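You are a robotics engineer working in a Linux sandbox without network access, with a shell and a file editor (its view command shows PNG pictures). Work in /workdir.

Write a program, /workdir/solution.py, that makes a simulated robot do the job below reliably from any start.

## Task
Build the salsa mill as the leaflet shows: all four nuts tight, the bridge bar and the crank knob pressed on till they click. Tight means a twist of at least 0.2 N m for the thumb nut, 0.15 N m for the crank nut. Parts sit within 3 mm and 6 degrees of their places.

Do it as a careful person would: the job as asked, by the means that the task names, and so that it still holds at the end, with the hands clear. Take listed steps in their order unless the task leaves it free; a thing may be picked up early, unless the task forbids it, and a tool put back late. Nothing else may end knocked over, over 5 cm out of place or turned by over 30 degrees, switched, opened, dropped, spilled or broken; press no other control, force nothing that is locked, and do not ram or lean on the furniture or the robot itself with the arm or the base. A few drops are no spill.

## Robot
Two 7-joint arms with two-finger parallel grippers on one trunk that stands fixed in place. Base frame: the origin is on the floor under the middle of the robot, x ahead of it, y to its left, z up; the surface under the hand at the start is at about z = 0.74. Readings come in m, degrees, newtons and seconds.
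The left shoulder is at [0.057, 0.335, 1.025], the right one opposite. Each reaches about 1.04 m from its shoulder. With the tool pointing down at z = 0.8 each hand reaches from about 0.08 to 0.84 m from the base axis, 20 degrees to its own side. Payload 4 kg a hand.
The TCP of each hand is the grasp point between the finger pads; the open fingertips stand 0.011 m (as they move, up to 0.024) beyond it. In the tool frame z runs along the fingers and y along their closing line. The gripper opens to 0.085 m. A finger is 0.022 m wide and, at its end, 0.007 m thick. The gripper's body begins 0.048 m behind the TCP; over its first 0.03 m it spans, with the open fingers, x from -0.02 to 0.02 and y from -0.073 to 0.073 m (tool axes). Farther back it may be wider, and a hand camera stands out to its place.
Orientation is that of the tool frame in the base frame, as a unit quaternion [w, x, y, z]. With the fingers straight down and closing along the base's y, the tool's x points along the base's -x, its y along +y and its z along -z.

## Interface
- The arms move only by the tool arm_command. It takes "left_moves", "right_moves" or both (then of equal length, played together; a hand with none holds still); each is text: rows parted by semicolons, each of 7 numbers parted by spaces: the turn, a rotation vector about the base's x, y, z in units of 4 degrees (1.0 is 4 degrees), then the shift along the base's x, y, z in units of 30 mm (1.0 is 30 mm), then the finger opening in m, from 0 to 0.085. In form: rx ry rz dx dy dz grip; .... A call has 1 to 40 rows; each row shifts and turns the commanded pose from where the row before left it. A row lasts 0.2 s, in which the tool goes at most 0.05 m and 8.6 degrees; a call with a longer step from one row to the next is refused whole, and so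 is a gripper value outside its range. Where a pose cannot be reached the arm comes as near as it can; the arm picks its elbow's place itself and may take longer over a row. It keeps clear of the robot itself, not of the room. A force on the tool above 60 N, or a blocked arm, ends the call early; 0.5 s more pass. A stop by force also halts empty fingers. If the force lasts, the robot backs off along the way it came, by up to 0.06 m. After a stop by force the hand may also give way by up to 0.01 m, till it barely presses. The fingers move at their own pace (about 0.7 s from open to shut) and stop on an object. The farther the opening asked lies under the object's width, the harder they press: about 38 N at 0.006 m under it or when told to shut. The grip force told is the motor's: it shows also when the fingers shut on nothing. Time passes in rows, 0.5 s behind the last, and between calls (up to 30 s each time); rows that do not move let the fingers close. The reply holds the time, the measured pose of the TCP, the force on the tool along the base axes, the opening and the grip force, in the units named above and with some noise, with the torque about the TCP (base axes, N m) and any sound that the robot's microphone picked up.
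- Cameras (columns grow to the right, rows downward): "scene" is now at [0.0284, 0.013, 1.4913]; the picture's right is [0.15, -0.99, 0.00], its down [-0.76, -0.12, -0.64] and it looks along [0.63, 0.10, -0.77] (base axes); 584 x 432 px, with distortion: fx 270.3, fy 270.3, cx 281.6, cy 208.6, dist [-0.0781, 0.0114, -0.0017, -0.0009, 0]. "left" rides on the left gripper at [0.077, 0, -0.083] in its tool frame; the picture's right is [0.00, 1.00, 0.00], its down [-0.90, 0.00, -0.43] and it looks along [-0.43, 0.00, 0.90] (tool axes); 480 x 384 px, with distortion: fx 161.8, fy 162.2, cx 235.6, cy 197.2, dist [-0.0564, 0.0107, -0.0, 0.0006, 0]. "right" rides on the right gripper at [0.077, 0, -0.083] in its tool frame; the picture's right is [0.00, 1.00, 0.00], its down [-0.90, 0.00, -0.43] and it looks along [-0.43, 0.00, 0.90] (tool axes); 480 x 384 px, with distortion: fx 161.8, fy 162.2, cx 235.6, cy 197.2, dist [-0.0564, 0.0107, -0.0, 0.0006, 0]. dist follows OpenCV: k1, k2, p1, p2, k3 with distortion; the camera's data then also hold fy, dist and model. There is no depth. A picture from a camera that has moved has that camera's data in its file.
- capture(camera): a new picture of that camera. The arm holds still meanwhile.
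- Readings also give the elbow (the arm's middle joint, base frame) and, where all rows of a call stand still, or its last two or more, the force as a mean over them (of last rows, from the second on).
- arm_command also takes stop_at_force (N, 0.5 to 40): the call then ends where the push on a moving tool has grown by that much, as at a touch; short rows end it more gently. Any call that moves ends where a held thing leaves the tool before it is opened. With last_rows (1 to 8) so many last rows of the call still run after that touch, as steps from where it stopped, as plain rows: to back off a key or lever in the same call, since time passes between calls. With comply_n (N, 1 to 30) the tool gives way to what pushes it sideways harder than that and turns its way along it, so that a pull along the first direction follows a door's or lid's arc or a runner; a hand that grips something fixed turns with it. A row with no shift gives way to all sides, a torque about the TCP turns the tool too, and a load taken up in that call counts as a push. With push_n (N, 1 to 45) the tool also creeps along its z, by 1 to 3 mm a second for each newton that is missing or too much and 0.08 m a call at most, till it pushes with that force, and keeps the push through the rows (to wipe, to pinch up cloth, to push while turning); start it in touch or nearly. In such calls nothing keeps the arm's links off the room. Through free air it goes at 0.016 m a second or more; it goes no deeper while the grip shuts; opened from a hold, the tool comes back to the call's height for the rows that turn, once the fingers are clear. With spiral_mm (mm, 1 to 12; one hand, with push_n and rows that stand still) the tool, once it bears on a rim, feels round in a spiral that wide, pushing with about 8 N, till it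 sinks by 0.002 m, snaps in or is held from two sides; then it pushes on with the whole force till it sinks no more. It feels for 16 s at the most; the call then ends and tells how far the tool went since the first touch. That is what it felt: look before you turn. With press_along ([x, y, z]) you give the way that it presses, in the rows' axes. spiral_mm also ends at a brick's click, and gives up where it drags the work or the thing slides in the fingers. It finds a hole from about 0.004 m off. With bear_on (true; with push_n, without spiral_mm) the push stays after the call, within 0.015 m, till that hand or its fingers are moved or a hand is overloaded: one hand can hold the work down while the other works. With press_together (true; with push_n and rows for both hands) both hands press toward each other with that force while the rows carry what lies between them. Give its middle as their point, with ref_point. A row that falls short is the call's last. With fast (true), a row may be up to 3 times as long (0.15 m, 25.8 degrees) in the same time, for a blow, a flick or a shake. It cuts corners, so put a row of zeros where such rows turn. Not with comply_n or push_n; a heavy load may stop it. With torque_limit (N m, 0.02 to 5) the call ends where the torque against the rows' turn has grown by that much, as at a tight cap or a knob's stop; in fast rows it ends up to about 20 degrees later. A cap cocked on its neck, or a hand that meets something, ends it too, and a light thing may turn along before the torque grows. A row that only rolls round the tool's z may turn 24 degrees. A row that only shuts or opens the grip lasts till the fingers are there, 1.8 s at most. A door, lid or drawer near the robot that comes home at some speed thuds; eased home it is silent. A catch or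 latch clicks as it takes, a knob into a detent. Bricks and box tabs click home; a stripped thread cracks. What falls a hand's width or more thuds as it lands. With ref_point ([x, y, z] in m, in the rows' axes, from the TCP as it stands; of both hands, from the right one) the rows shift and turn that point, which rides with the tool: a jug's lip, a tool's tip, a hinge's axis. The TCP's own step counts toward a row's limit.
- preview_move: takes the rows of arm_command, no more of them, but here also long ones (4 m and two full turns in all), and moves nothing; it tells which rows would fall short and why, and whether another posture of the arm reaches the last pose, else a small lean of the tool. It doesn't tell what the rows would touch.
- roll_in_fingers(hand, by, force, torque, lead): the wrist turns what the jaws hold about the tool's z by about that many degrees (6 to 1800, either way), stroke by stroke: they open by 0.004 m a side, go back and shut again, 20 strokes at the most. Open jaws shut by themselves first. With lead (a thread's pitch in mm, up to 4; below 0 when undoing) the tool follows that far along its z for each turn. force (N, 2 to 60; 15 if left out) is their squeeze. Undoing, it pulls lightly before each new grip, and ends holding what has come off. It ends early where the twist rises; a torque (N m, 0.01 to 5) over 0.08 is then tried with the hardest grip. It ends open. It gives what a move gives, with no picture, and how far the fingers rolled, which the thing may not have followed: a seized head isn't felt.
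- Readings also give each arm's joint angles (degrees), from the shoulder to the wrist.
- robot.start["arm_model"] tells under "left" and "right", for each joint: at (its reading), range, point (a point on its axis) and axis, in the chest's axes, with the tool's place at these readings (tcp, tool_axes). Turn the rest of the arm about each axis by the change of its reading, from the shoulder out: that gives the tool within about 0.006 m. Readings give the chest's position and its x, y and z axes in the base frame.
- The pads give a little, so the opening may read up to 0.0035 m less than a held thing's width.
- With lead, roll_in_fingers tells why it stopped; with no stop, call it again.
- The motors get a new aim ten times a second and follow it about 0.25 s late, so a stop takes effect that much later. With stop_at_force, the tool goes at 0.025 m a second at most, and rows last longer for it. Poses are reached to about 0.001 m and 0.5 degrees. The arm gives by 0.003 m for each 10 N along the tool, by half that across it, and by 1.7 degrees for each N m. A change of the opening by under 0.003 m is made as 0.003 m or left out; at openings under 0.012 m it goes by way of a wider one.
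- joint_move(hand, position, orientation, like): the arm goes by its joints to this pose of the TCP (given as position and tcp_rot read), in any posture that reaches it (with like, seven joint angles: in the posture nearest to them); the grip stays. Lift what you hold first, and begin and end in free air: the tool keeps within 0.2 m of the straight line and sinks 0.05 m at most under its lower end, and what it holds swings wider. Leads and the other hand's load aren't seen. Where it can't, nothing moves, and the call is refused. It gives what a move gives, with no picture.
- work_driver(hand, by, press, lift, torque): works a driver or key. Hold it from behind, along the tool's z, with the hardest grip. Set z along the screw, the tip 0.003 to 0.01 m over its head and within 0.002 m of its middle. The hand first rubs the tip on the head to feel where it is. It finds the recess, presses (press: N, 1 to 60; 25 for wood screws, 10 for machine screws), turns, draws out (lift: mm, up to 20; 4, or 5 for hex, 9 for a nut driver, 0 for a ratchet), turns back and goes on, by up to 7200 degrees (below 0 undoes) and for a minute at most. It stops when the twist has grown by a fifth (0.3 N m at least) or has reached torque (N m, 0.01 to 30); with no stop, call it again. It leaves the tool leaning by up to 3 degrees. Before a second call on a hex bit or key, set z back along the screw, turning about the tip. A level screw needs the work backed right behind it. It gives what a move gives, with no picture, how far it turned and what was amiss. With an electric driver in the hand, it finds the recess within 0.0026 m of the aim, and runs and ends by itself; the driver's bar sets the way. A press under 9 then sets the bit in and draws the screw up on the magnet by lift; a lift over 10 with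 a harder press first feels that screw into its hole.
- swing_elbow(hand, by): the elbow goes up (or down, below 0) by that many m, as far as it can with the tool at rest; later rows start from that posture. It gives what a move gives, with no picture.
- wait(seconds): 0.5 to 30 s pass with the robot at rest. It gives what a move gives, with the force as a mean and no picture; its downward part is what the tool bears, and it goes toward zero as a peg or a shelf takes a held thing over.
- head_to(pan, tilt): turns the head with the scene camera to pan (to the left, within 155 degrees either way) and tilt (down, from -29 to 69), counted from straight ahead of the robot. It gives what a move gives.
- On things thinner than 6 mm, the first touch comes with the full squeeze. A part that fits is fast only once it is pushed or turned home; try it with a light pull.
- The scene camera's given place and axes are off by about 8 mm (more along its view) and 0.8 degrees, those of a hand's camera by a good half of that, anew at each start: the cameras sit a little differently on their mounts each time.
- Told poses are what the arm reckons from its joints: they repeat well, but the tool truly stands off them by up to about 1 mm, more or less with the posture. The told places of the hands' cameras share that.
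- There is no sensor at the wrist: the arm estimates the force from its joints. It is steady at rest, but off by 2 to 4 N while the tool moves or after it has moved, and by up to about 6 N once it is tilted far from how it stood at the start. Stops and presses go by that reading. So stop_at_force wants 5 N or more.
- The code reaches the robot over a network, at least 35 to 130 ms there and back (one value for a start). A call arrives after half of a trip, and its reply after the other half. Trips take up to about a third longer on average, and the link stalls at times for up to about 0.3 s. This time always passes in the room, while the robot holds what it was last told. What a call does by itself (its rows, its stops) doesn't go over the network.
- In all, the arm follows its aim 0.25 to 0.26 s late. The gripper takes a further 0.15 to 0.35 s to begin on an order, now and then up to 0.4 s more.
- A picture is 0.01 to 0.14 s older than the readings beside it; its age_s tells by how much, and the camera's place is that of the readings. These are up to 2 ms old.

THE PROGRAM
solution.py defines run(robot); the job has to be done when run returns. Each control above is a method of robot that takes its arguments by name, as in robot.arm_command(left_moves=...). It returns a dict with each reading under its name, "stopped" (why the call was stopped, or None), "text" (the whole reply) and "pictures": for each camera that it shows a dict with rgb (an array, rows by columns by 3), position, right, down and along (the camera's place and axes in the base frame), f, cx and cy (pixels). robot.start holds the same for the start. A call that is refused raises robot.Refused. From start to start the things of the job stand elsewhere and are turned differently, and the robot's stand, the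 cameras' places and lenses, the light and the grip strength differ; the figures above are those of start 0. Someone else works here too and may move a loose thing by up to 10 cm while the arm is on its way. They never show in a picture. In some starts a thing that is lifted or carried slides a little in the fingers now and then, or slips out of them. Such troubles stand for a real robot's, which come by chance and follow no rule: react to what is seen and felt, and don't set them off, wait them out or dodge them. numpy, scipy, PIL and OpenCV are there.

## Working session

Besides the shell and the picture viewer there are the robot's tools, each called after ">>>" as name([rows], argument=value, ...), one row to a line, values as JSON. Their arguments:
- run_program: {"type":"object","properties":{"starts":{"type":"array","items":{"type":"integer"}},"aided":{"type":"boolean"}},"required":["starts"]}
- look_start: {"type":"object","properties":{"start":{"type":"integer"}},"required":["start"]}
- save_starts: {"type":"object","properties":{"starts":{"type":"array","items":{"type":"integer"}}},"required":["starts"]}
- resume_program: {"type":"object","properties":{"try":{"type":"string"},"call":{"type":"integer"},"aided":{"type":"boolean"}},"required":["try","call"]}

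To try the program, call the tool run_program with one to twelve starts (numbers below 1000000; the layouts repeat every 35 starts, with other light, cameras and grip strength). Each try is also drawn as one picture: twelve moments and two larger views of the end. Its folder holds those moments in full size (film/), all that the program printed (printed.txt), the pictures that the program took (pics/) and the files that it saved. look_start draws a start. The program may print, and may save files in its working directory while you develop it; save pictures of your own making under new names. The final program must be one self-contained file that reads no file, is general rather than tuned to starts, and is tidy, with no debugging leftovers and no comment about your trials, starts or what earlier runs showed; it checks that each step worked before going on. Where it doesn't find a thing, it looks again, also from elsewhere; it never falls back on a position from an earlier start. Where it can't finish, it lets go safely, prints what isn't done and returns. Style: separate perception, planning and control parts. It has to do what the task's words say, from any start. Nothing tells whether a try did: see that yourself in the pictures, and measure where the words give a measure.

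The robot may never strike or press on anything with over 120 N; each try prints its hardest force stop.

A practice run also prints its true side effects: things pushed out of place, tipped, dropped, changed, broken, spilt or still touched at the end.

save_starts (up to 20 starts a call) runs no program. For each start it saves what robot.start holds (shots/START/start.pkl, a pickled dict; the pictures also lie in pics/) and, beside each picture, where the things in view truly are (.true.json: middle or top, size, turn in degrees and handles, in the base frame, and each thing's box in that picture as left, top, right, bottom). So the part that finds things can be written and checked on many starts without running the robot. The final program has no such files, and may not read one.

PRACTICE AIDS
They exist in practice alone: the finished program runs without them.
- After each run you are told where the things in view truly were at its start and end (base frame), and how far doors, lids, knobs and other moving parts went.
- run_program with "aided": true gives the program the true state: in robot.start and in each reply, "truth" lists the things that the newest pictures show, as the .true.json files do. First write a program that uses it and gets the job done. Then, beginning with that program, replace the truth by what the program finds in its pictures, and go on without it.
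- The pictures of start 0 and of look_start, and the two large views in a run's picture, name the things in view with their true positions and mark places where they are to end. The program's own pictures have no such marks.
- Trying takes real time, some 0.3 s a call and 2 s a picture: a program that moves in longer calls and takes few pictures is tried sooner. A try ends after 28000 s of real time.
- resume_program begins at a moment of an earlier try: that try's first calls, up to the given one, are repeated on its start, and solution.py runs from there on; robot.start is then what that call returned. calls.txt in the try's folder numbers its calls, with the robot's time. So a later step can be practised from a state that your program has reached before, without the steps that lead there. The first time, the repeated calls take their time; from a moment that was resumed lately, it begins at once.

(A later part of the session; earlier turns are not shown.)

```bash
cd /workdir; cat src/f_layers.py src/g_search.py
```

```text
# ======================================================================================
# Perception: finding things
# ======================================================================================

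def tone_belief(tones, name, backdrop):
    """How surely tones are of this name rather than of their backdrop: 0 to 1."""
    own, other = (np.exp(-0.5 * (((tones - TONES[key][0]) / TONES[key][1]) ** 2).sum(-1)) for key in (name, backdrop))
    return own / (own + other + 0.02)


@functools.cache
def top_view(kind, up):
    """What shows from above of a thing that rests with this direction up, counted from the level it rests on.

    Returns its pose, points on its level edges with their directions, and points on its faces, innermost first.
    """
    R = shortest_turn(np.array(up), UP)
    shape = kind.shape
    pose = Pose([*-(R @ shape.middle)[:2], -(shape.cloud @ R[2]).min()], R)
    eye = pose.local(UP * 3 + X_AXIS * MM)
    points, tangents, _, outline = shape.edges(eye)
    points, tangents = pose.apply(points), tangents @ R.T
    faces = np.vstack([body.surface(shape.step) for body in shape.bodies])
    faces = pose.apply(faces[shape.first_hit(eye, faces - eye) > 1 - 0.3 * MM / 3])
    faces = faces[faces[:, 2] < 0.11]
    depth = cKDTree(points[:, :2]).query(faces[:, :2])[0]
    order = np.argsort(-np.minimum(depth, 12 * MM) + 0.01 * faces[:, 2])[:max(len(faces) // 2, 1)]
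    level = np.flatnonzero((np.abs(tangents[:, 2]) < 0.7) & (points[:, 2] < 0.11))
    level = level[spread_out(len(level), 96)]
    return pose, points[level], np.arctan2(tangents[level, 1], tangents[level, 0]), faces[order[spread_out(len(order), 16)]]


def spread_out(total, count):
    """Indices of which every leading run is spread evenly over the total."""
    return (np.arange(count) * 0.618034 % 1 * total).astype(int)


class Layers:
    """Views projected onto level planes and merged, so that whatever lies in a plane shows sharply in it.

    Each cell holds a tone and the doubled direction of the edge through it, both as small integers.
    """

    CELL = np.array([2, 2, 4]) * MM
    COARSE = 4
    TONE_SCALE, EDGE_SCALE = 60, 120

    def __init__(self, views, low, high):
        self.low = np.array(low, float)
        self.size = np.ceil((np.array(high) - self.low) / self.CELL / [self.COARSE, self.COARSE, 1]).astype(int)
        self.size *= [self.COARSE, self.COARSE, 1]
        self.strides = np.array([self.size[1], 1, self.size[0] * self.size[1]])
        self.ticks = [self.low[i] + np.arange(self.size[i]) * self.CELL[i] for i in (0, 1)]
        sources = [(view, view.tones(cv2.GaussianBlur(view.rgb.astype(np.float32), (0, 0), 0.6))) for view in views]
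        self.cells = np.concatenate([self.merge(sources, self.low[2] + level * self.CELL[2]).reshape(-1, 5)
                                     for level in range(self.size[2])])
        wooden = tone_belief(self.level(BOARD_Z)[..., :3] / self.TONE_SCALE, "wood", "table") > 0.5
        self.wood = (cv2.blur(wooden.astype(np.float32), (25, 25)) > 0.4).astype(np.uint8)
        self.believed = None, None

    def merge(self, sources, z):
        coarse = self.COARSE
        ticks = [fine.reshape(-1, coarse).mean(1) for fine in self.ticks]
        grid = np.stack(np.meshgrid(*ticks, [z], indexing="ij"), axis=-1)[:, :, 0]
        total, weights = np.zeros((*self.size[:2], 5), np.float32), np.full((*self.size[:2], 1), 1e-3, np.float32)
        for view, tones in sources:
            eye = view.pose.p
            rows, columns = (np.flatnonzero(np.abs(ticks[i] - eye[i]) < 1.3 * (eye[2] - z)) for i in (0, 1))
            if len(rows) < 3 or len(columns) < 3:
                continue
            points = grid[rows[0]:rows[-1] + 1, columns[0]:columns[-1] + 1]
            shown = view.shows(points.reshape(-1, 3)).reshape(points.shape[:2]).astype(np.uint8)
            weight = cv2.erode(shown, np.ones((3, 3))) * (0.3 / norm(points - eye, axis=2)) ** 5
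            maps = np.dstack([view.project(points).reshape(*points.shape[:2], 2), weight]).astype(np.float32)
            maps = cv2.resize(maps, None, fx=coarse, fy=coarse)
            flat = cv2.remap(tones, np.ascontiguousarray(maps[..., :2]), None, cv2.INTER_LINEAR)
            by_x, by_y = cv2.Sobel(flat, -1, 0, 1, scale=1 / 8), cv2.Sobel(flat, -1, 1, 0, scale=1 / 8)
            xx, yy, xy = (cv2.transform(a * b, np.array([[1, 0.5, 0.5]])) for a, b in ((by_x, by_x), (by_y, by_y),
                                                                                      (by_x, by_y)))
            power = xx + yy + 0.07 ** 2
            window = np.s_[rows[0] * coarse:(rows[-1] + 1) * coarse, columns[0] * coarse:(columns[-1] + 1) * coarse]
            total[window] += np.dstack([flat, (xx - yy) / power, 2 * xy / power]) * maps[..., 2:]
            weights[window] += maps[..., 2:]
        return np.clip(total / weights * np.float32([self.TONE_SCALE] * 3 + [self.EDGE_SCALE] * 2), -127, 127).astype(np.int8)

    def index(self, offsets):
        return np.round(offsets / self.CELL).astype(int) @ self.strides

    def position(self, index):
        level, rest = np.divmod(index, self.strides[2])
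        return self.low + np.stack([*np.divmod(rest, self.strides[0]), level], axis=-1) * self.CELL

    def level(self, z):
        first = self.index(UP * (z - self.low[2]))
        return self.cells[first:first + self.strides[2]].reshape(*self.size[:2], 5)

    def belief(self, tone):
        """Per cell, how surely it has this tone: 0 to 255."""
        if tone != self.believed[0]:
            steps = (np.arange(64, dtype=np.uint8) * 4 + 2).view(np.int8) / self.TONE_SCALE
            tones = np.stack(np.meshgrid(steps, steps, steps, indexing="ij"), axis=-1)
            table = np.uint8([tone_belief(tones, tone, backdrop) * 255 for backdrop in ("table", "wood")])
            on_wood = np.tile(self.wood.ravel(), self.size[2])
            self.believed = tone, table[(on_wood, *(self.cells[:, :3].view(np.uint8).T >> 2))]
        return self.believed[1]

    def table_bounds(self):
        """The table's front edge and its right and left ends, from the long straight edges at its level."""
        running = self.level(TABLE_Z)[..., 3] / self.EDGE_SCALE
        x, y = self.ticks
        rows = np.percentile(ndimage.maximum_filter1d(running, 7, axis=0)[:, np.abs(y) < 0.45], 25, axis=1)
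        front = x[np.argmax(rows * (x < 0.55))] if rows[x < 0.55].max() > 0.3 else x[0]
        columns = np.percentile(ndimage.maximum_filter1d(-running, 7, axis=1)[(x > front) & (x < 0.9)], 25, axis=0)
        ends = np.r_[y[0], y[(columns > 0.4) & (np.abs(y) > 0.4)], y[-1]]
        return front, ends[ends < 0].max(), ends[ends > 0].min()

    def matches(self, kind, up, yaws, highest, free):
        """Scores and poses for a thing that rests with this direction up, no higher than given, at free cells."""
        pose, points, directions, faces = top_view(kind, tuple(up))
        belief = self.belief(kind.tone)
        first = self.index(faces[0] * UP)
        levels = int((highest - self.low[2]) / self.CELL[2]) + 1
        window = np.s_[first:first + levels * self.strides[2]]
        anchors = first + np.flatnonzero((belief[window] > 100) & free[window])
        if not len(anchors):
            return []
        found, wanted = [], max(30, 900 // len(yaws))
        for yaw in yaws:
            R = turn(UP, yaw)
            feet = anchors - self.index(R @ faces[0])
            to_faces, to_edges = self.index(faces @ R.T), self.index(points @ R.T)
            doubled = 2 * (directions + np.radians(yaw))
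            tone, edge = np.zeros((2, len(feet)), np.float32)
            for stage in range(4):
                some_faces, some = np.s_[(0, 2, 4, 8)[stage]:2 << stage], np.s_[(0, 8, 24, 48)[stage]:(8, 24, 48, 96)[stage]]
                tone += belief.take(feet[:, None] + to_faces[some_faces], mode="clip").sum(1) / 255
                cells = self.cells.take(feet[:, None] + to_edges[some], axis=0, mode="clip")
                edge -= (cells[..., 3] @ np.cos(doubled[some]) + cells[..., 4] @ np.sin(doubled[some])) / self.EDGE_SCALE
                score = edge / some.stop * (0.3 + 0.7 * tone / some_faces.stop)
                keep = max(len(feet) // 6, 2 * wanted)
                if len(feet) > keep:
                    best = np.argpartition(-score, keep)[:keep]
                    feet, tone, edge, score = feet[best], tone[best], edge[best], score[best]
            found += [(score[i], feet[i], yaw) for i in np.argsort(-score)[:wanted]]
        best_by_place = {}
        for score, foot, yaw in sorted(found):
            best_by_place[tuple(self.position(foot) // 0.008), yaw // 30] = score, foot, yaw
        return [(score, upright(self.position(foot), yaw) @ pose)
                for score, foot, yaw in sorted(best_by_place.values(), reverse=True)[:150]]


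class Thing:
    """A thing of some kind at a pose. Its score tells how well the pictures back that pose.

    Once it is built in, its host is the thing that it sits on; `clicked` tells whether it has snapped onto that.
    """

    def __init__(self, kind, pose, score=1.0):
        self.kind, self.pose, self.score = kind, pose, score
        self.host, self.clicked = None, False

    @property
    def middle(self):
        return self.pose.apply(self.kind.shape.middle)

    @property
    def cloud(self):
        return self.pose.apply(self.kind.shape.cloud)

    def near(self, other, gap=0.0):
        return norm(self.middle - other.middle) < self.kind.shape.radius + other.kind.shape.radius + gap

    def clashes(self, other):
        """Whether this thing would be in the other one, have its very edges, or lie behind the leaflet."""
        if other.kind.tone == "wood" or not self.near(other):
            return False
        if other.kind is LEAFLET:
            x, y, z = other.pose.local(self.cloud).T
            return ((x > 0.6 * z + 0.008) & (np.abs(y) < 0.25)).any()
        edges = self.pose.apply(self.kind.shape.points)
        return np.isfinite(cKDTree(other.cloud).query(edges, distance_upper_bound=3.5 * MM)[0]).mean() > 0.35

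    def rest_error(self, rest):
        """The least turn that brings this direction of the thing, or one alike to it, straight up."""
        up = self.pose.R[2]
        if self.kind.either_end and up[2] < 0:
            rest = -rest
        period = self.kind.period or 1e-6
        rest = turn(UP, round((azimuth(up) - azimuth(rest)) / period) * period) @ rest
        return shortest_turn(self.pose.R @ rest, UP)


def blockers(thing, things):
    """The (shape, pose) pairs that may hide some of a thing."""
    return [(other.kind.shape, other.pose) for other in things
            if other is not thing and other.kind.tone != "wood" and other.near(thing, 0.1)]


def best_views(thing, views, count):
    points = thing.cloud[spread_out(len(thing.kind.shape.cloud), 30)]
    worth = [view.shows(points).mean() / norm(view.pose.p - thing.middle) ** 2 for view in views]
    return [views[i] for i in np.argsort(worth)[::-1][:count] if worth[i] > 0]


def backing(shape, pose, views, others):
    """How well the views back a rough pose."""
    edges = Edges(shape, pose, views, 4, others)
    return edges.support(1.5).mean() if edges.count else 0


def tone_share(thing, views, others):
    """The share of a thing's visible surface that has its kind's tone."""
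    shape, (middle, spread) = thing.kind.shape, TONES[thing.kind.tone]
    points = shape.cloud[spread_out(len(shape.cloud), 300)]
    alike = [np.zeros(1)]
    for view in views:
        eye = thing.pose.local(view.pose.p)
        facing = thing.pose.apply(points[shape.first_hit(eye, points - eye) > 0.998])
        pixels = view.project(facing[view.shows(facing, others)])
        if len(pixels):
            tones = view.tones(sample(view.rgb, pixels[None]))[0]
            alike.append(norm((tones - middle) / spread, axis=1) < 2.5)
    return np.concatenate(alike).mean()


def fit_thing(kind, pose, views, known, any_yaw=False):
    """The thing that the views show near a pose; one that all but rests flat is taken to rest flat."""
    thing = Thing(kind, pose)
    views, others = best_views(thing, views, 5), blockers(thing, known)
    prior = looseness(5 * MM, 4 * MM, 12, 12)
    if any_yaw:
        thing.pose, _ = refine(kind.shape, pose, views, prior, others, blurs=(2.5, 1.2))
        thing.pose = max((thing.pose @ upright((0, 0, 0), yaw) for yaw in np.arange(0, kind.period, 5)),
                         key=lambda turned: backing(kind.shape, turned, views[:3], others))
    thing.pose, thing.score = refine(kind.shape, thing.pose, views, prior, others, blurs=(3.0, 2.0, 1.2, 0.8, 0.6))
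    error = min((thing.rest_error(rest) for rest in kind.rests), key=turn_angle)
    flat = thing.pose.turned(error, thing.middle)
    if norm(flat.apply(kind.shape.cloud) - thing.cloud, axis=1).max() < 2.5 * MM:
        thing.pose, thing.score = refine(kind.shape, flat, views, looseness(2 * MM, 2 * MM, 0.05, 3), others, (0.8, 0.6))
    thing.score *= min(1, 0.4 + tone_share(thing, views[:3], others))
    thing.score *= 1 if turn_angle(thing.rest_error(kind.rests[0])) < 15 else 0.9
    return thing


def leaning(kind):
    """Directions of a thing that point up when it leans on a board's edge or a peg."""
    most = min(np.degrees(np.arctan2(BOARD_Z - TABLE_Z, kind.shape.radius)), 45)
    ups = {}
    for rest in kind.rests[:2 if kind.shape.radius < 0.06 else 1]:
        for angle, about in itertools.product((most / 2, most), range(0, 360, 45) if kind.period else (90, 270)):
            up = shortest_turn(UP, rest) @ turn(heading(about), angle) @ UP
            ups[tuple(up) if kind.period else round(angle_between(up, UP))] = up
    return list(ups.values())


class Search:
    """A search for things within a box of space, in some views, beside the things that are known."""

    PLAUSIBLE = 0.38

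    def __init__(self, views, low, high, known=(), ruled_out=()):
        self.views, self.low, self.high = views, np.array(low), np.array(high)
        self.known, self.ruled_out = list(known), ruled_out

    def layers(self):
        return Layers(self.views, self.low, self.high)

    def free_cells(self):
        """The cells within the box that no known thing takes up."""
        layers = self.layers
        taken = np.zeros(layers.size[[2, 0, 1]], bool)
        for thing in self.known:
            cells = np.round((thing.cloud - layers.low) / layers.CELL).astype(int)
            x, y, z = cells[((cells >= 0) & (cells < layers.size)).all(1)].T
            for rise, dx, dy in itertools.product((0,) if thing.kind.tone == "wood" else (-1, 0, 1), (-1, 0), (-1, 0)):
                taken[np.clip(z + rise, 0, len(taken) - 1), x + dx, y + dy] = True
        inside = [(self.low[i] <= layers.ticks[i]) & (layers.ticks[i] <= self.high[i]) for i in (0, 1)]
        return (~taken & inside[0][:, None] & inside[1]).ravel()

    def guesses(self, kind, ups, highest, count, yaws=None):
        """The most promising poses for a thing that rests with one of these directions up."""
        matches, free = [], self.free_cells() if ups else None
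        for up in ups:
            span = 360 if abs(up[2]) < 0.9999 else 0 if kind.roundish else kind.period
            step = np.clip(np.degrees(5 * MM / kind.shape.radius), 3, 20) * (8 if kind.roundish else 1)
            matches += self.layers.matches(kind, up, yaws or np.arange(0, max(span, 1), step), highest, free)
        picked = []
        for score, pose in sorted(matches, key=lambda match: -match[0]):
            if len(picked) == count or score < 0.12:
                break
            guess = Thing(kind, pose, score)
            twins = [other for other in picked if norm((other.middle - guess.middle)[:2]) < kind.shape.radius * 0.7]
            if len(twins) < 3 and all(angle_between(other.pose.axis, pose.axis) > 25
                                      or abs(other.middle[2] - guess.middle[2]) > 7 * MM for other in twins):
                picked.append(guess)
        return [guess.pose for guess in picked]

    def is_new(self, thing, found):
        return (thing.score > self.PLAUSIBLE and thing.cloud[:, 2].min() > TABLE_Z - 6 * MM
                and not any(map(thing.clashes, self.known + found))
                and not any(other.kind is thing.kind and norm(other.middle - thing.middle) < 0.012
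                            for other in self.ruled_out))

    def find(self, kind, count=1, expected=(), highest=BOARD_Z + 0.014):
        """Up to count things of a kind: first where they are expected, then resting in ever less usual ways."""
        fits = [fit_thing(kind, pose, self.views, self.known, any_yaw)
                for pose in expected for any_yaw in {False, kind.roundish}]
        sure = 0.5 if kind.shape.radius > 0.04 else 0.64

        def rank(fit):
            unmoved = any(norm(fit.pose.p - pose.p) < 6 * MM and angle_between(fit.pose.axis, pose.axis) < 12
                          for pose in expected)
            return -fit.score * (1.12 if unmoved else 1)

        for ups in ([], kind.rests[:1], kind.rests[1:], leaning(kind)):
            fits += [fit_thing(kind, pose, self.views, self.known, kind.roundish)
                     for pose in self.guesses(kind, ups, highest, 3 * count + 3)]
            found = []
            for thing in sorted(fits, key=rank):
                if len(found) < count and self.is_new(thing, found):
                    found.append(thing)
            if len(found) == count and found[-1].score > sure:
                break
        note("find", kind.name, len(fits), [(round(t.score, 2), mm(t.middle), round(t.pose.tilt)) for t in sorted(fits, key=lambda fit: -fit.score)[:count + 1]], len(found))  #DEV
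        self.known += found
        return found
```

```bash
cd /workdir; cat src/h_scene.py src/l_room.py src/m_grasps.py
```

```text
# ======================================================================================
# Perception: the scene
# ======================================================================================

class Load:
    """A thing between the fingers: its pose in the tool's frame, and the point of it that they pinch."""

    def __init__(self, thing, tool, grasp):
        hold = tool.inverse() @ thing.pose
        self.hold = hold.shifted(-Y_AXIS * hold.apply(grasp.pinched)[1])
        self.thing, self.width, self.pinched = thing, grasp.width, grasp.pinched

    @property
    def grasp(self):
        return Grasp(self.hold.inverse(), self.pinched, self.width)

    def measure(self, view, known):
        """Finds the thing in the hand, where it may have slid or swung; tells whether it is there."""
        shape, pose = self.thing.kind.shape, view.tool @ self.hold
        closing, others = view.tool.R[:, 1], blockers(Thing(self.thing.kind, pose), known)
        axes = upright((0, 0, 0), azimuth(closing) - 90).R
        prior = looseness((0.6 * MM, 0.7 * MM), 2.5 * MM, (2.5, 5), 2.5, axes)

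        def fit(slide, swing):
            seed = pose.turned(turn(closing, swing), pose.apply(self.pinched)).raised(-slide * MM)
            found, score = refine(shape, seed, [view], prior, others, (2.5, 1.5, 1, 0.6), self.pinched)
            return score - 0.04 * bool(slide or swing) - 0.001 * (abs(slide) + abs(swing)), found

        fits = [fit(slide, 0) for slide in (0, -5, 5, 10, 16, 23)]
        if max(score for score, _ in fits) < 0.55:
            fits += [fit(slide, swing) for slide in (0, 7, 15) for swing in (-45, -28, -13, 13, 28, 45)]
        score, found = max(fits, key=lambda fit: fit[0])
        note("in hand", self.thing.kind.name, round(score, 2), len(fits), mm(found.apply(self.pinched) - pose.apply(self.pinched), 1), np.degrees(rotvec_of(found.R @ pose.R.T) @ axes).round(1))  #DEV
        if score < 0.3:
            return False
        self.hold, self.thing.pose = view.tool.inverse() @ found, found
        return True


class Scene:
    """What is known of the table and the things on it."""

    def __init__(self):
        self.things, self.ruled_out = [], []
        self.low, self.high = np.array([0.24, -0.74, TABLE_Z]), np.array([1.0, 0.82, TABLE_Z + 0.128])

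    def of(self, kind):
        return [thing for thing in self.things if thing.kind is kind]

    def loose(self, kind=None):
        return [thing for thing in self.things if thing.kind in PARTS and thing.kind is not BASE
                and thing.host is None and kind in (None, thing.kind)]

    def carried_by(self, thing):
        """A thing and all that is built onto it."""
        return [thing] + [part for other in self.things if other.host is thing for part in self.carried_by(other)]

    def besides(self, thing):
        left_out = self.carried_by(thing)
        return [other for other in self.things if other not in left_out]

    def shift(self, thing, pose):
        change = pose @ thing.pose.inverse()
        change.R = spin(rotvec_of(change.R))
        for part in self.carried_by(thing):
            part.pose = change @ part.pose

    def take_stock(self, views):
        """Finds the table's edges, the leaflet, the boards and the parts in views of the whole table."""
        search = Search(views, self.low, self.high)
        self.low[0], self.low[1], self.high[1] = search.layers.table_bounds()
        search.low, search.high = self.low + [0.2, 0, 0], self.high
        for pose in search.guesses(LEAFLET, [UP], TABLE_Z, 1, range(-30, 31, 3)):
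            pose, _ = refine(LEAFLET.shape, pose, views, looseness(0.01, 0.5 * MM, 0.3, 3), blurs=(3, 2, 1))
            search.known.append(Thing(LEAFLET, pose))
        search.low, expected = self.low, {}
        for kind in PARTS:
            found = search.find(kind, kind.count, expected.get(kind, ()))
            board = self.board_under(found[0], views, search.known) if found and kind in BOARDS else None
            if board:
                search.known.append(board)
                expected.update({stored: [board.pose @ Pose(np.array(place) * MM) for place in places]
                                 for stored, places in STORED_BESIDE[kind].items()})
        self.things = search.known

    @staticmethod
    def board_under(part, views, known):
        """The board on whose blocks the ring or the bar lies; it also tells which way round the part is."""
        kind, fits = BOARDS[part.kind], []
        for yaw in range(0, 360, 120 if part.kind is RING else 180):
            board = Thing(kind, upright([*part.pose.p[:2], BOARD_Z + 0.012], part.pose.yaw + yaw))
            board.pose, board.score = refine(kind.shape, board.pose, best_views(board, views, 6),
                                             looseness(4 * MM, 0.1 * MM, 0.02, 2), blockers(board, known), (3, 2, 1))
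            fits.append((board.score, yaw, board))
        score, yaw, board = max(fits)
        note("board", part.kind.name, round(score, 2), yaw, mm(board.pose.p), round(board.pose.yaw))  #DEV
        if score < 0.25:
            return None
        part.pose = part.pose @ upright((0, 0, 0), yaw)
        return board

    def search_near(self, views, point, distance, without=None):
        """A search round a point; by the mill it also covers what may lie on the mill."""
        low, high = np.maximum(point - distance, self.low), np.minimum(point + distance, self.high)
        low[2], high[2] = TABLE_Z, TABLE_Z + 0.3
        return Search(views, low, np.maximum(high, low + 0.04), self.besides(without), self.ruled_out)

    def top_near(self, point):
        """The highest level that something near a point may have come to rest on."""
        tops = [part.cloud[:, 2].max() for base in self.of(BASE) if norm((base.pose.p - point)[:2]) < 0.25
                for part in self.carried_by(base)]
        return max(tops + [BOARD_Z + 0.025])

    def confirm(self, thing, views):
        """Finds a loose thing again in close views, at or near its place; tells whether it is there."""
        search = self.search_near(views, thing.middle, 0.11 + thing.kind.shape.radius, thing)
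        highest = max(thing.cloud[:, 2].min() + 0.01, BOARD_Z + 0.014)
        found = search.find(thing.kind, expected=[thing.pose], highest=highest)
        if found:
            pose = found[0].pose
            if thing.kind.period:
                turns = np.arange(0, 360, thing.kind.period)
                pose = min((pose @ upright((0, 0, 0), yaw) for yaw in turns), key=lambda p: turn_between(p, thing.pose))
            self.shift(thing, pose)
        return bool(found)

    def is_still_there(self, thing, view):
        """Checks a thing's pose in one more view, and sharpens it."""
        pose, score = refine(thing.kind.shape, thing.pose, [view], looseness(2 * MM, 0.7 * MM, 1, 2),
                             blockers(thing, self.besides(thing)))
        note("still there", thing.kind.name, round(score, 2), mm(pose.p - thing.pose.p, 1), round(turn_between(pose, thing.pose), 1))  #DEV
        if score < 0.38 or norm(pose.apply(thing.kind.shape.middle) - thing.middle) > 4 * MM:
            return False
        self.shift(thing, pose)
        return True

    def sits_at(self, thing, goal, views):
        """Whether a thing shows at a goal better than it does caught somewhere above it."""
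        shape, others = thing.kind.shape, blockers(thing, self.besides(thing))
        pose, score = refine(shape, goal, views, looseness(1.5 * MM, 1.5 * MM, 2, 3), others, (2.5, 1.5, 1, 0.6))
        rivals = [refine(shape, goal.raised(rise * MM), views, looseness(2 * MM, 4 * MM, 8, 8), others, (3, 2, 1, 0.6))
                  for rise in (5, 12, 22)]
        note("sits", thing.kind.name, round(score, 2), mm(pose.p - goal.p, 1), round(turn_between(pose, goal), 1), [(round(s, 2), mm(p.p - goal.p)) for p, s in rivals])  #DEV
        if score < max(0.35, *(rival - 0.05 for _, rival in rivals)):
            return False
        thing.pose = pose
        return True

    def nut_is_down(self, nut, goal, views):
        """Measures how high a nut stands on its thread; tells whether it is down at its goal."""
        fits = [refine(nut.kind.shape, goal.raised(rise * MM), views, looseness(1 * MM, 2 * MM, 1, 1),
                       blockers(nut, self.besides(nut))) for rise in (0, 3, 6)]
        nut.pose, score = max(fits, key=lambda fit: fit[1])
        note("nut", round(score, 2), mm(nut.pose.p - goal.p, 1))  #DEV
        return score > 0.35 and nut.pose.p[2] - goal.p[2] < 2 * MM

    def refresh_neighbours(self, thing, views):
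        """Sharpens the poses of the loose things next to one, as far as the views show them well."""
        for other in self.loose():
            if other is not thing and other.near(thing, 0.05):
                fit = fit_thing(other.kind, other.pose, views, self.besides(other))
                if fit.score > 0.6:
                    other.pose = fit.pose

    @property
    def base(self):
        return self.of(BASE)[0]

    def mill_shape(self):
        return Assembly([(part.kind.shape, part.pose) for part in self.carried_by(self.base)])

    def follow_mill(self, views, seed=None):
        """Fits the mill as a whole, standing on the table; tells whether it is about where it was thought to be."""
        base = self.base
        seed = seed or upright([*base.pose.p[:2], TABLE_Z], base.pose.yaw)
        others = [(thing.kind.shape, thing.pose) for thing in self.loose() if thing.near(base, 0.15)]
        pose, score = refine(self.mill_shape(), seed, views, looseness(3 * MM, 0.5 * MM, 0.001, 2), others, (3, 2, 1, 0.6))
        note("  mill", round(score, 2), mm(pose.p - base.pose.p, 1), round(wrap(pose.yaw - base.pose.yaw), 1), mm(pose.p, 1))  #DEV
        if score > 0.36:
            self.shift(base, pose)
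        return score > 0.36

    def find_mill(self, views):
        """Finds the mill again after it has been shifted and turned."""
        base, shape = self.base, self.mill_shape()
        search = self.search_near(views, base.middle, 0.23, base)
        places = [base.pose] + search.guesses(BASE, [UP], TABLE_Z + 2 * MM, 2)
        seeds = [upright([*place.p[:2], TABLE_Z], base.pose.yaw + yaw) for place in places for yaw in range(-60, 60, 4)]
        return self.follow_mill(views, max(seeds, key=lambda seed: backing(shape, seed, views[:2], ())))

    def follow_part(self, part, views):
        """Fits a part of the mill within the play that its seat leaves it."""
        tilt, yaw = {ROTOR: (0.01, 4), CRANK: (2, 4)}.get(part.kind, (0.01, 0.5))
        pose, score = refine(part.kind.shape, part.pose, views, looseness(0.6 * MM, 0.01 * MM, tilt, yaw),
                             blockers(part, self.things), (2.5, 1.5, 1, 0.6), pivot=np.zeros(3))
        note("  part", part.kind.name, round(score, 2), mm(pose.p - part.pose.p, 1), round(wrap(pose.yaw - part.pose.yaw), 1), round(pose.tilt, 1))  #DEV
        if score > 0.5 and norm(pose.p - part.pose.p) < 3 * MM:
            self.shift(part, pose)

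    def follow_seat(self, host, views):
        """Fits the mill, and then those of its parts that may have moved on it under or beside a host."""
        if not self.follow_mill(views):
            return False
        for part in self.carried_by(self.base):
            if part.kind in (ROTOR, CRANK) or part is host and part.kind in (HOPPER, SIEVE):
                self.follow_part(part, views)
        return True

    def build_in(self, thing, host, goal):
        """Notes that a thing sits on a host: where it was seen, but at the goal's height and as upright."""
        seen = min(alike_poses(thing), key=lambda pose: pose.tilt)
        thing.pose, thing.host = seen.turned(shortest_turn(seen.axis, goal.axis)).raised(goal.p[2] - seen.p[2]), host


class HandModel:
    """The hand's boxes at one opening, laid out for quick tests."""

    def __init__(self, opening):
        boxes = hand_boxes(opening)
        self.axes = np.hstack([box.pose.R for box in boxes])
        self.offsets = np.concatenate([box.pose.p @ box.pose.R for box in boxes])
        self.halves = np.concatenate([box.half for box in boxes])
        self.skin = np.vstack([box.surface(4 * MM if box.half.min() < 4 * MM else 20 * MM) for box in boxes])

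    def gap(self, points):
        """The least distance to points given in the tool's frame; below 0 if one is inside."""
        points = points[(np.abs(points[:, 0] - 0.02) < 0.09) & (np.abs(points[:, 1]) < 0.09) & (points[:, 2] < 0.035)]
        beyond = (np.abs(points @ self.axes - self.offsets) - self.halves).reshape(len(points), len(self.halves) // 3, 3)
        return (norm(np.maximum(beyond, 0), axis=2) + np.minimum(beyond.max(2), 0)).min(initial=0.01)


@functools.cache
def hand_model(opening_mm):
    return HandModel(opening_mm * MM)


def hand_at(opening):
    return hand_model(round(opening / MM))


class Room:
    """All that stands in a hand's way, as points and as a map of heights."""

    CELL = 5 * MM
    LOW, SIZE = np.array([0.0, -1.0]), (260, 400)

    def __init__(self, things):
        self.boards, clouds = [thing for thing in things if thing.kind.tone == "wood"], [np.zeros((0, 3))]
        for thing in things:
            cloud = thing.cloud
            if thing.kind is LEAFLET:
                cloud = np.vstack([cloud + thing.pose.R[:, 1] * side for side in (-0.04, 0.04)])
            clouds.append(cloud[cloud[:, 2] > BOARD_Z + MM] if thing in self.boards else cloud)
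        self.cloud = np.vstack(clouds)
        self.places = self.LOW + (np.stack(np.indices(self.SIZE), axis=-1) + 0.5) * self.CELL
        self.floor = np.full(self.SIZE, TABLE_Z)
        for board in self.boards:
            slab = board.kind.shape.bodies[0]
            offsets = (self.places - board.pose.apply(slab.pose.p)[:2]) @ board.pose.R[:2, :2]
            self.floor[(np.abs(offsets) < slab.half[:2]).all(2)] = BOARD_Z
        self.tops = self.floor.copy()
        np.maximum.at(self.tops, self.cells(self.cloud), self.cloud[:, 2])
        self.safe_tops = ndimage.maximum_filter(self.tops, 7) + 0.018

    def cells(self, points):
        return tuple(np.clip((points[:, :2] - self.LOW) // self.CELL, 0, np.array(self.SIZE) - 1).astype(int).T)

    def lift_needed(self, tool, body):
        """How far the tool must rise for points that ride with it to pass well over everything."""
        points = tool.apply(body)
        return (self.safe_tops[self.cells(points)] - points[:, 2]).max()

    def gap(self, tool, opening, cloud):
        """The least distance between the hand and the table, the boards and a cloud of points."""
        hand = hand_at(opening)
        gaps = [hand.gap(tool.local(cloud))]
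        skin = tool.apply(hand.skin)
        low = skin[skin[:, 2] < BOARD_Z + 0.008]
        if len(low):
            gaps.append(2 * (low[:, 2].min() - TABLE_Z - MM))
            gaps += [2 * (board.kind.shape.bodies[0].distance(board.pose.local(low)).min() - MM) for board in self.boards]
        return min(gaps)

    def around(self, point):
        return self.cloud[norm(self.cloud - point, axis=1) < 0.36]

    def free_radius(self):
        """Per cell, how far it is to the nearest thing or board's edge."""
        level = ndimage.maximum_filter(self.tops, 3) == ndimage.minimum_filter(self.floor, 3)
        return ndimage.distance_transform_edt(level) * self.CELL


# ======================================================================================
# Planning: grasps
# ======================================================================================

class Grasp:
    """A pose of the tool in a thing's frame, with the point that is pinched and the width there."""

    def __init__(self, tool, pinched, width, cost=0.0):
        self.tool, self.pinched, self.width, self.cost = tool, pinched, width, cost


def pinches(centre, closing, up, width, length, depths, leans, cost=0.0):
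    """Grasps that close on a line of this length, which runs along `up` through the centre.

    The fingers come from above or leaning about the closing direction, and their tips pass the centre by a depth.
    """
    centre, width = np.array(centre, float) * MM, width * MM
    line = centre + np.linspace(-0.5, 0.5, 21)[:, None] * length * MM * up
    for side, lean, (rank, depth) in itertools.product((1, -1), leans, enumerate(depths)):
        along = turn(closing, lean) @ -up
        R = np.array([cross(side * closing, along), side * closing, along]).T
        tips = Pose(centre + along * depth * MM, R)
        x, _, z = tips.local(line).T
        touching = ((np.abs(x) < 10.5 * MM) & (z < -MM) & (z > -0.036)).mean() * length
        if touching >= 4:
            yield Grasp(tips.shifted(-along * tip_depth(width)), centre, width,
                        cost + 0.5 * rank + max(1 - touching / min(length, 10), 0))


def round_pinches(centre, width, length, depths, most_lean=90, cost=0.0):
    leans = [lean for lean in range(-most_lean, most_lean + 1, 15) if lean > -180]
    for angle in range(0, 180, 15):
        yield from pinches(centre, heading(angle), UP, width, length, depths, leans, cost)


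def wall_pinches(radius, z, slope, width, length, depths, leans):
    for angle in range(0, 360, 10):
        swung = turn(heading(angle + 90), slope)
        yield from pinches(radius * heading(angle) + z * UP, swung @ heading(angle), swung @ UP, width, length, depths,
                           leans)


def end_pinches(height):
    """Grasps on the two ends of a round thing that lies on its side."""
    for up in (X_AXIS, -X_AXIS):
        yield from pinches((0, 0, height / 2), UP, up, height, 12, (6, 2), (0, -25, 25), 1.0)


@functools.cache
def grasps(kind):
    flat_leans = range(-45, 46, 15)
    families = {
        BASE: [round_pinches((*at, 50), 8, 30, (10,), 45) for at in RODS],
        BOWL: [wall_pinches(48.2, 46, 0, 4.8, 22, (9, 4), (0, -15, 15))],
        LEG: [round_pinches((0, 0, 84), 21.6, 32, (12, 5, 0))],
        RING: [wall_pinches(63, 4, 0, 16, 8, (10, 6, 2.5), (0, -15, 15, -30, 30))],
        THUMB_NUT: [round_pinches((0, 0, 11), 25, 10, (6, 3, 0), 180), end_pinches(16)],
        HOPPER: [wall_pinches(60.4, 42, 16.6, 5, 32, (13, 7), (0, -15, 15))],
        SIEVE: [round_pinches((0, 0, 15), 15.4, 18, (8, 4), 45)],
        ROTOR: [round_pinches((0, 0, 48), 12.4, 32, (12, 5, 0, -3))],
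        SPRING: [round_pinches((0, 0, 12), 19.6, 20, (7, 3, 0)), end_pinches(22)],
        BAR: [pinches((x, 0, 4), Y_AXIS, UP, 26, 8, (9, 5, 2.5), flat_leans, abs(x) / 25) for x in (0, -22, 22)],
        CRANK: [*[pinches((x, 0, 4), Y_AXIS, UP, 22, 8, (6.5, 4, 2.5), flat_leans) for x in (14, 32)],
                round_pinches((64, 0, 22), 7.4, 16, (6, 2), cost=3)],
        KNOB: [round_pinches((0, 0, 35.5), 28, 5, (9, 5.5, 3), 180), end_pinches(44)],
        CRANK_NUT: [round_pinches((0, 0, 11), 26.4, 10, (6, 3, 0), 180), end_pinches(16)],
    }
    return list(itertools.chain(*families[kind]))


def alike_poses(thing):
    """The poses under which a thing is grasped: round ones with their y level, reversible ones also reversed."""
    poses = [thing.pose]
    if thing.kind.either_end:
        poses.append(thing.pose.turned(turn(thing.pose.R[:, 0], 180), thing.middle))
    if not thing.kind.period:
        poses = [pose @ upright((0, 0, 0), azimuth(pose.R[2])) if 1 < pose.tilt < 179 else pose for pose in poses]
    return poses


def backed_off(tool, distance=0.04):
    return tool.shifted(-distance * tool.axis)
```

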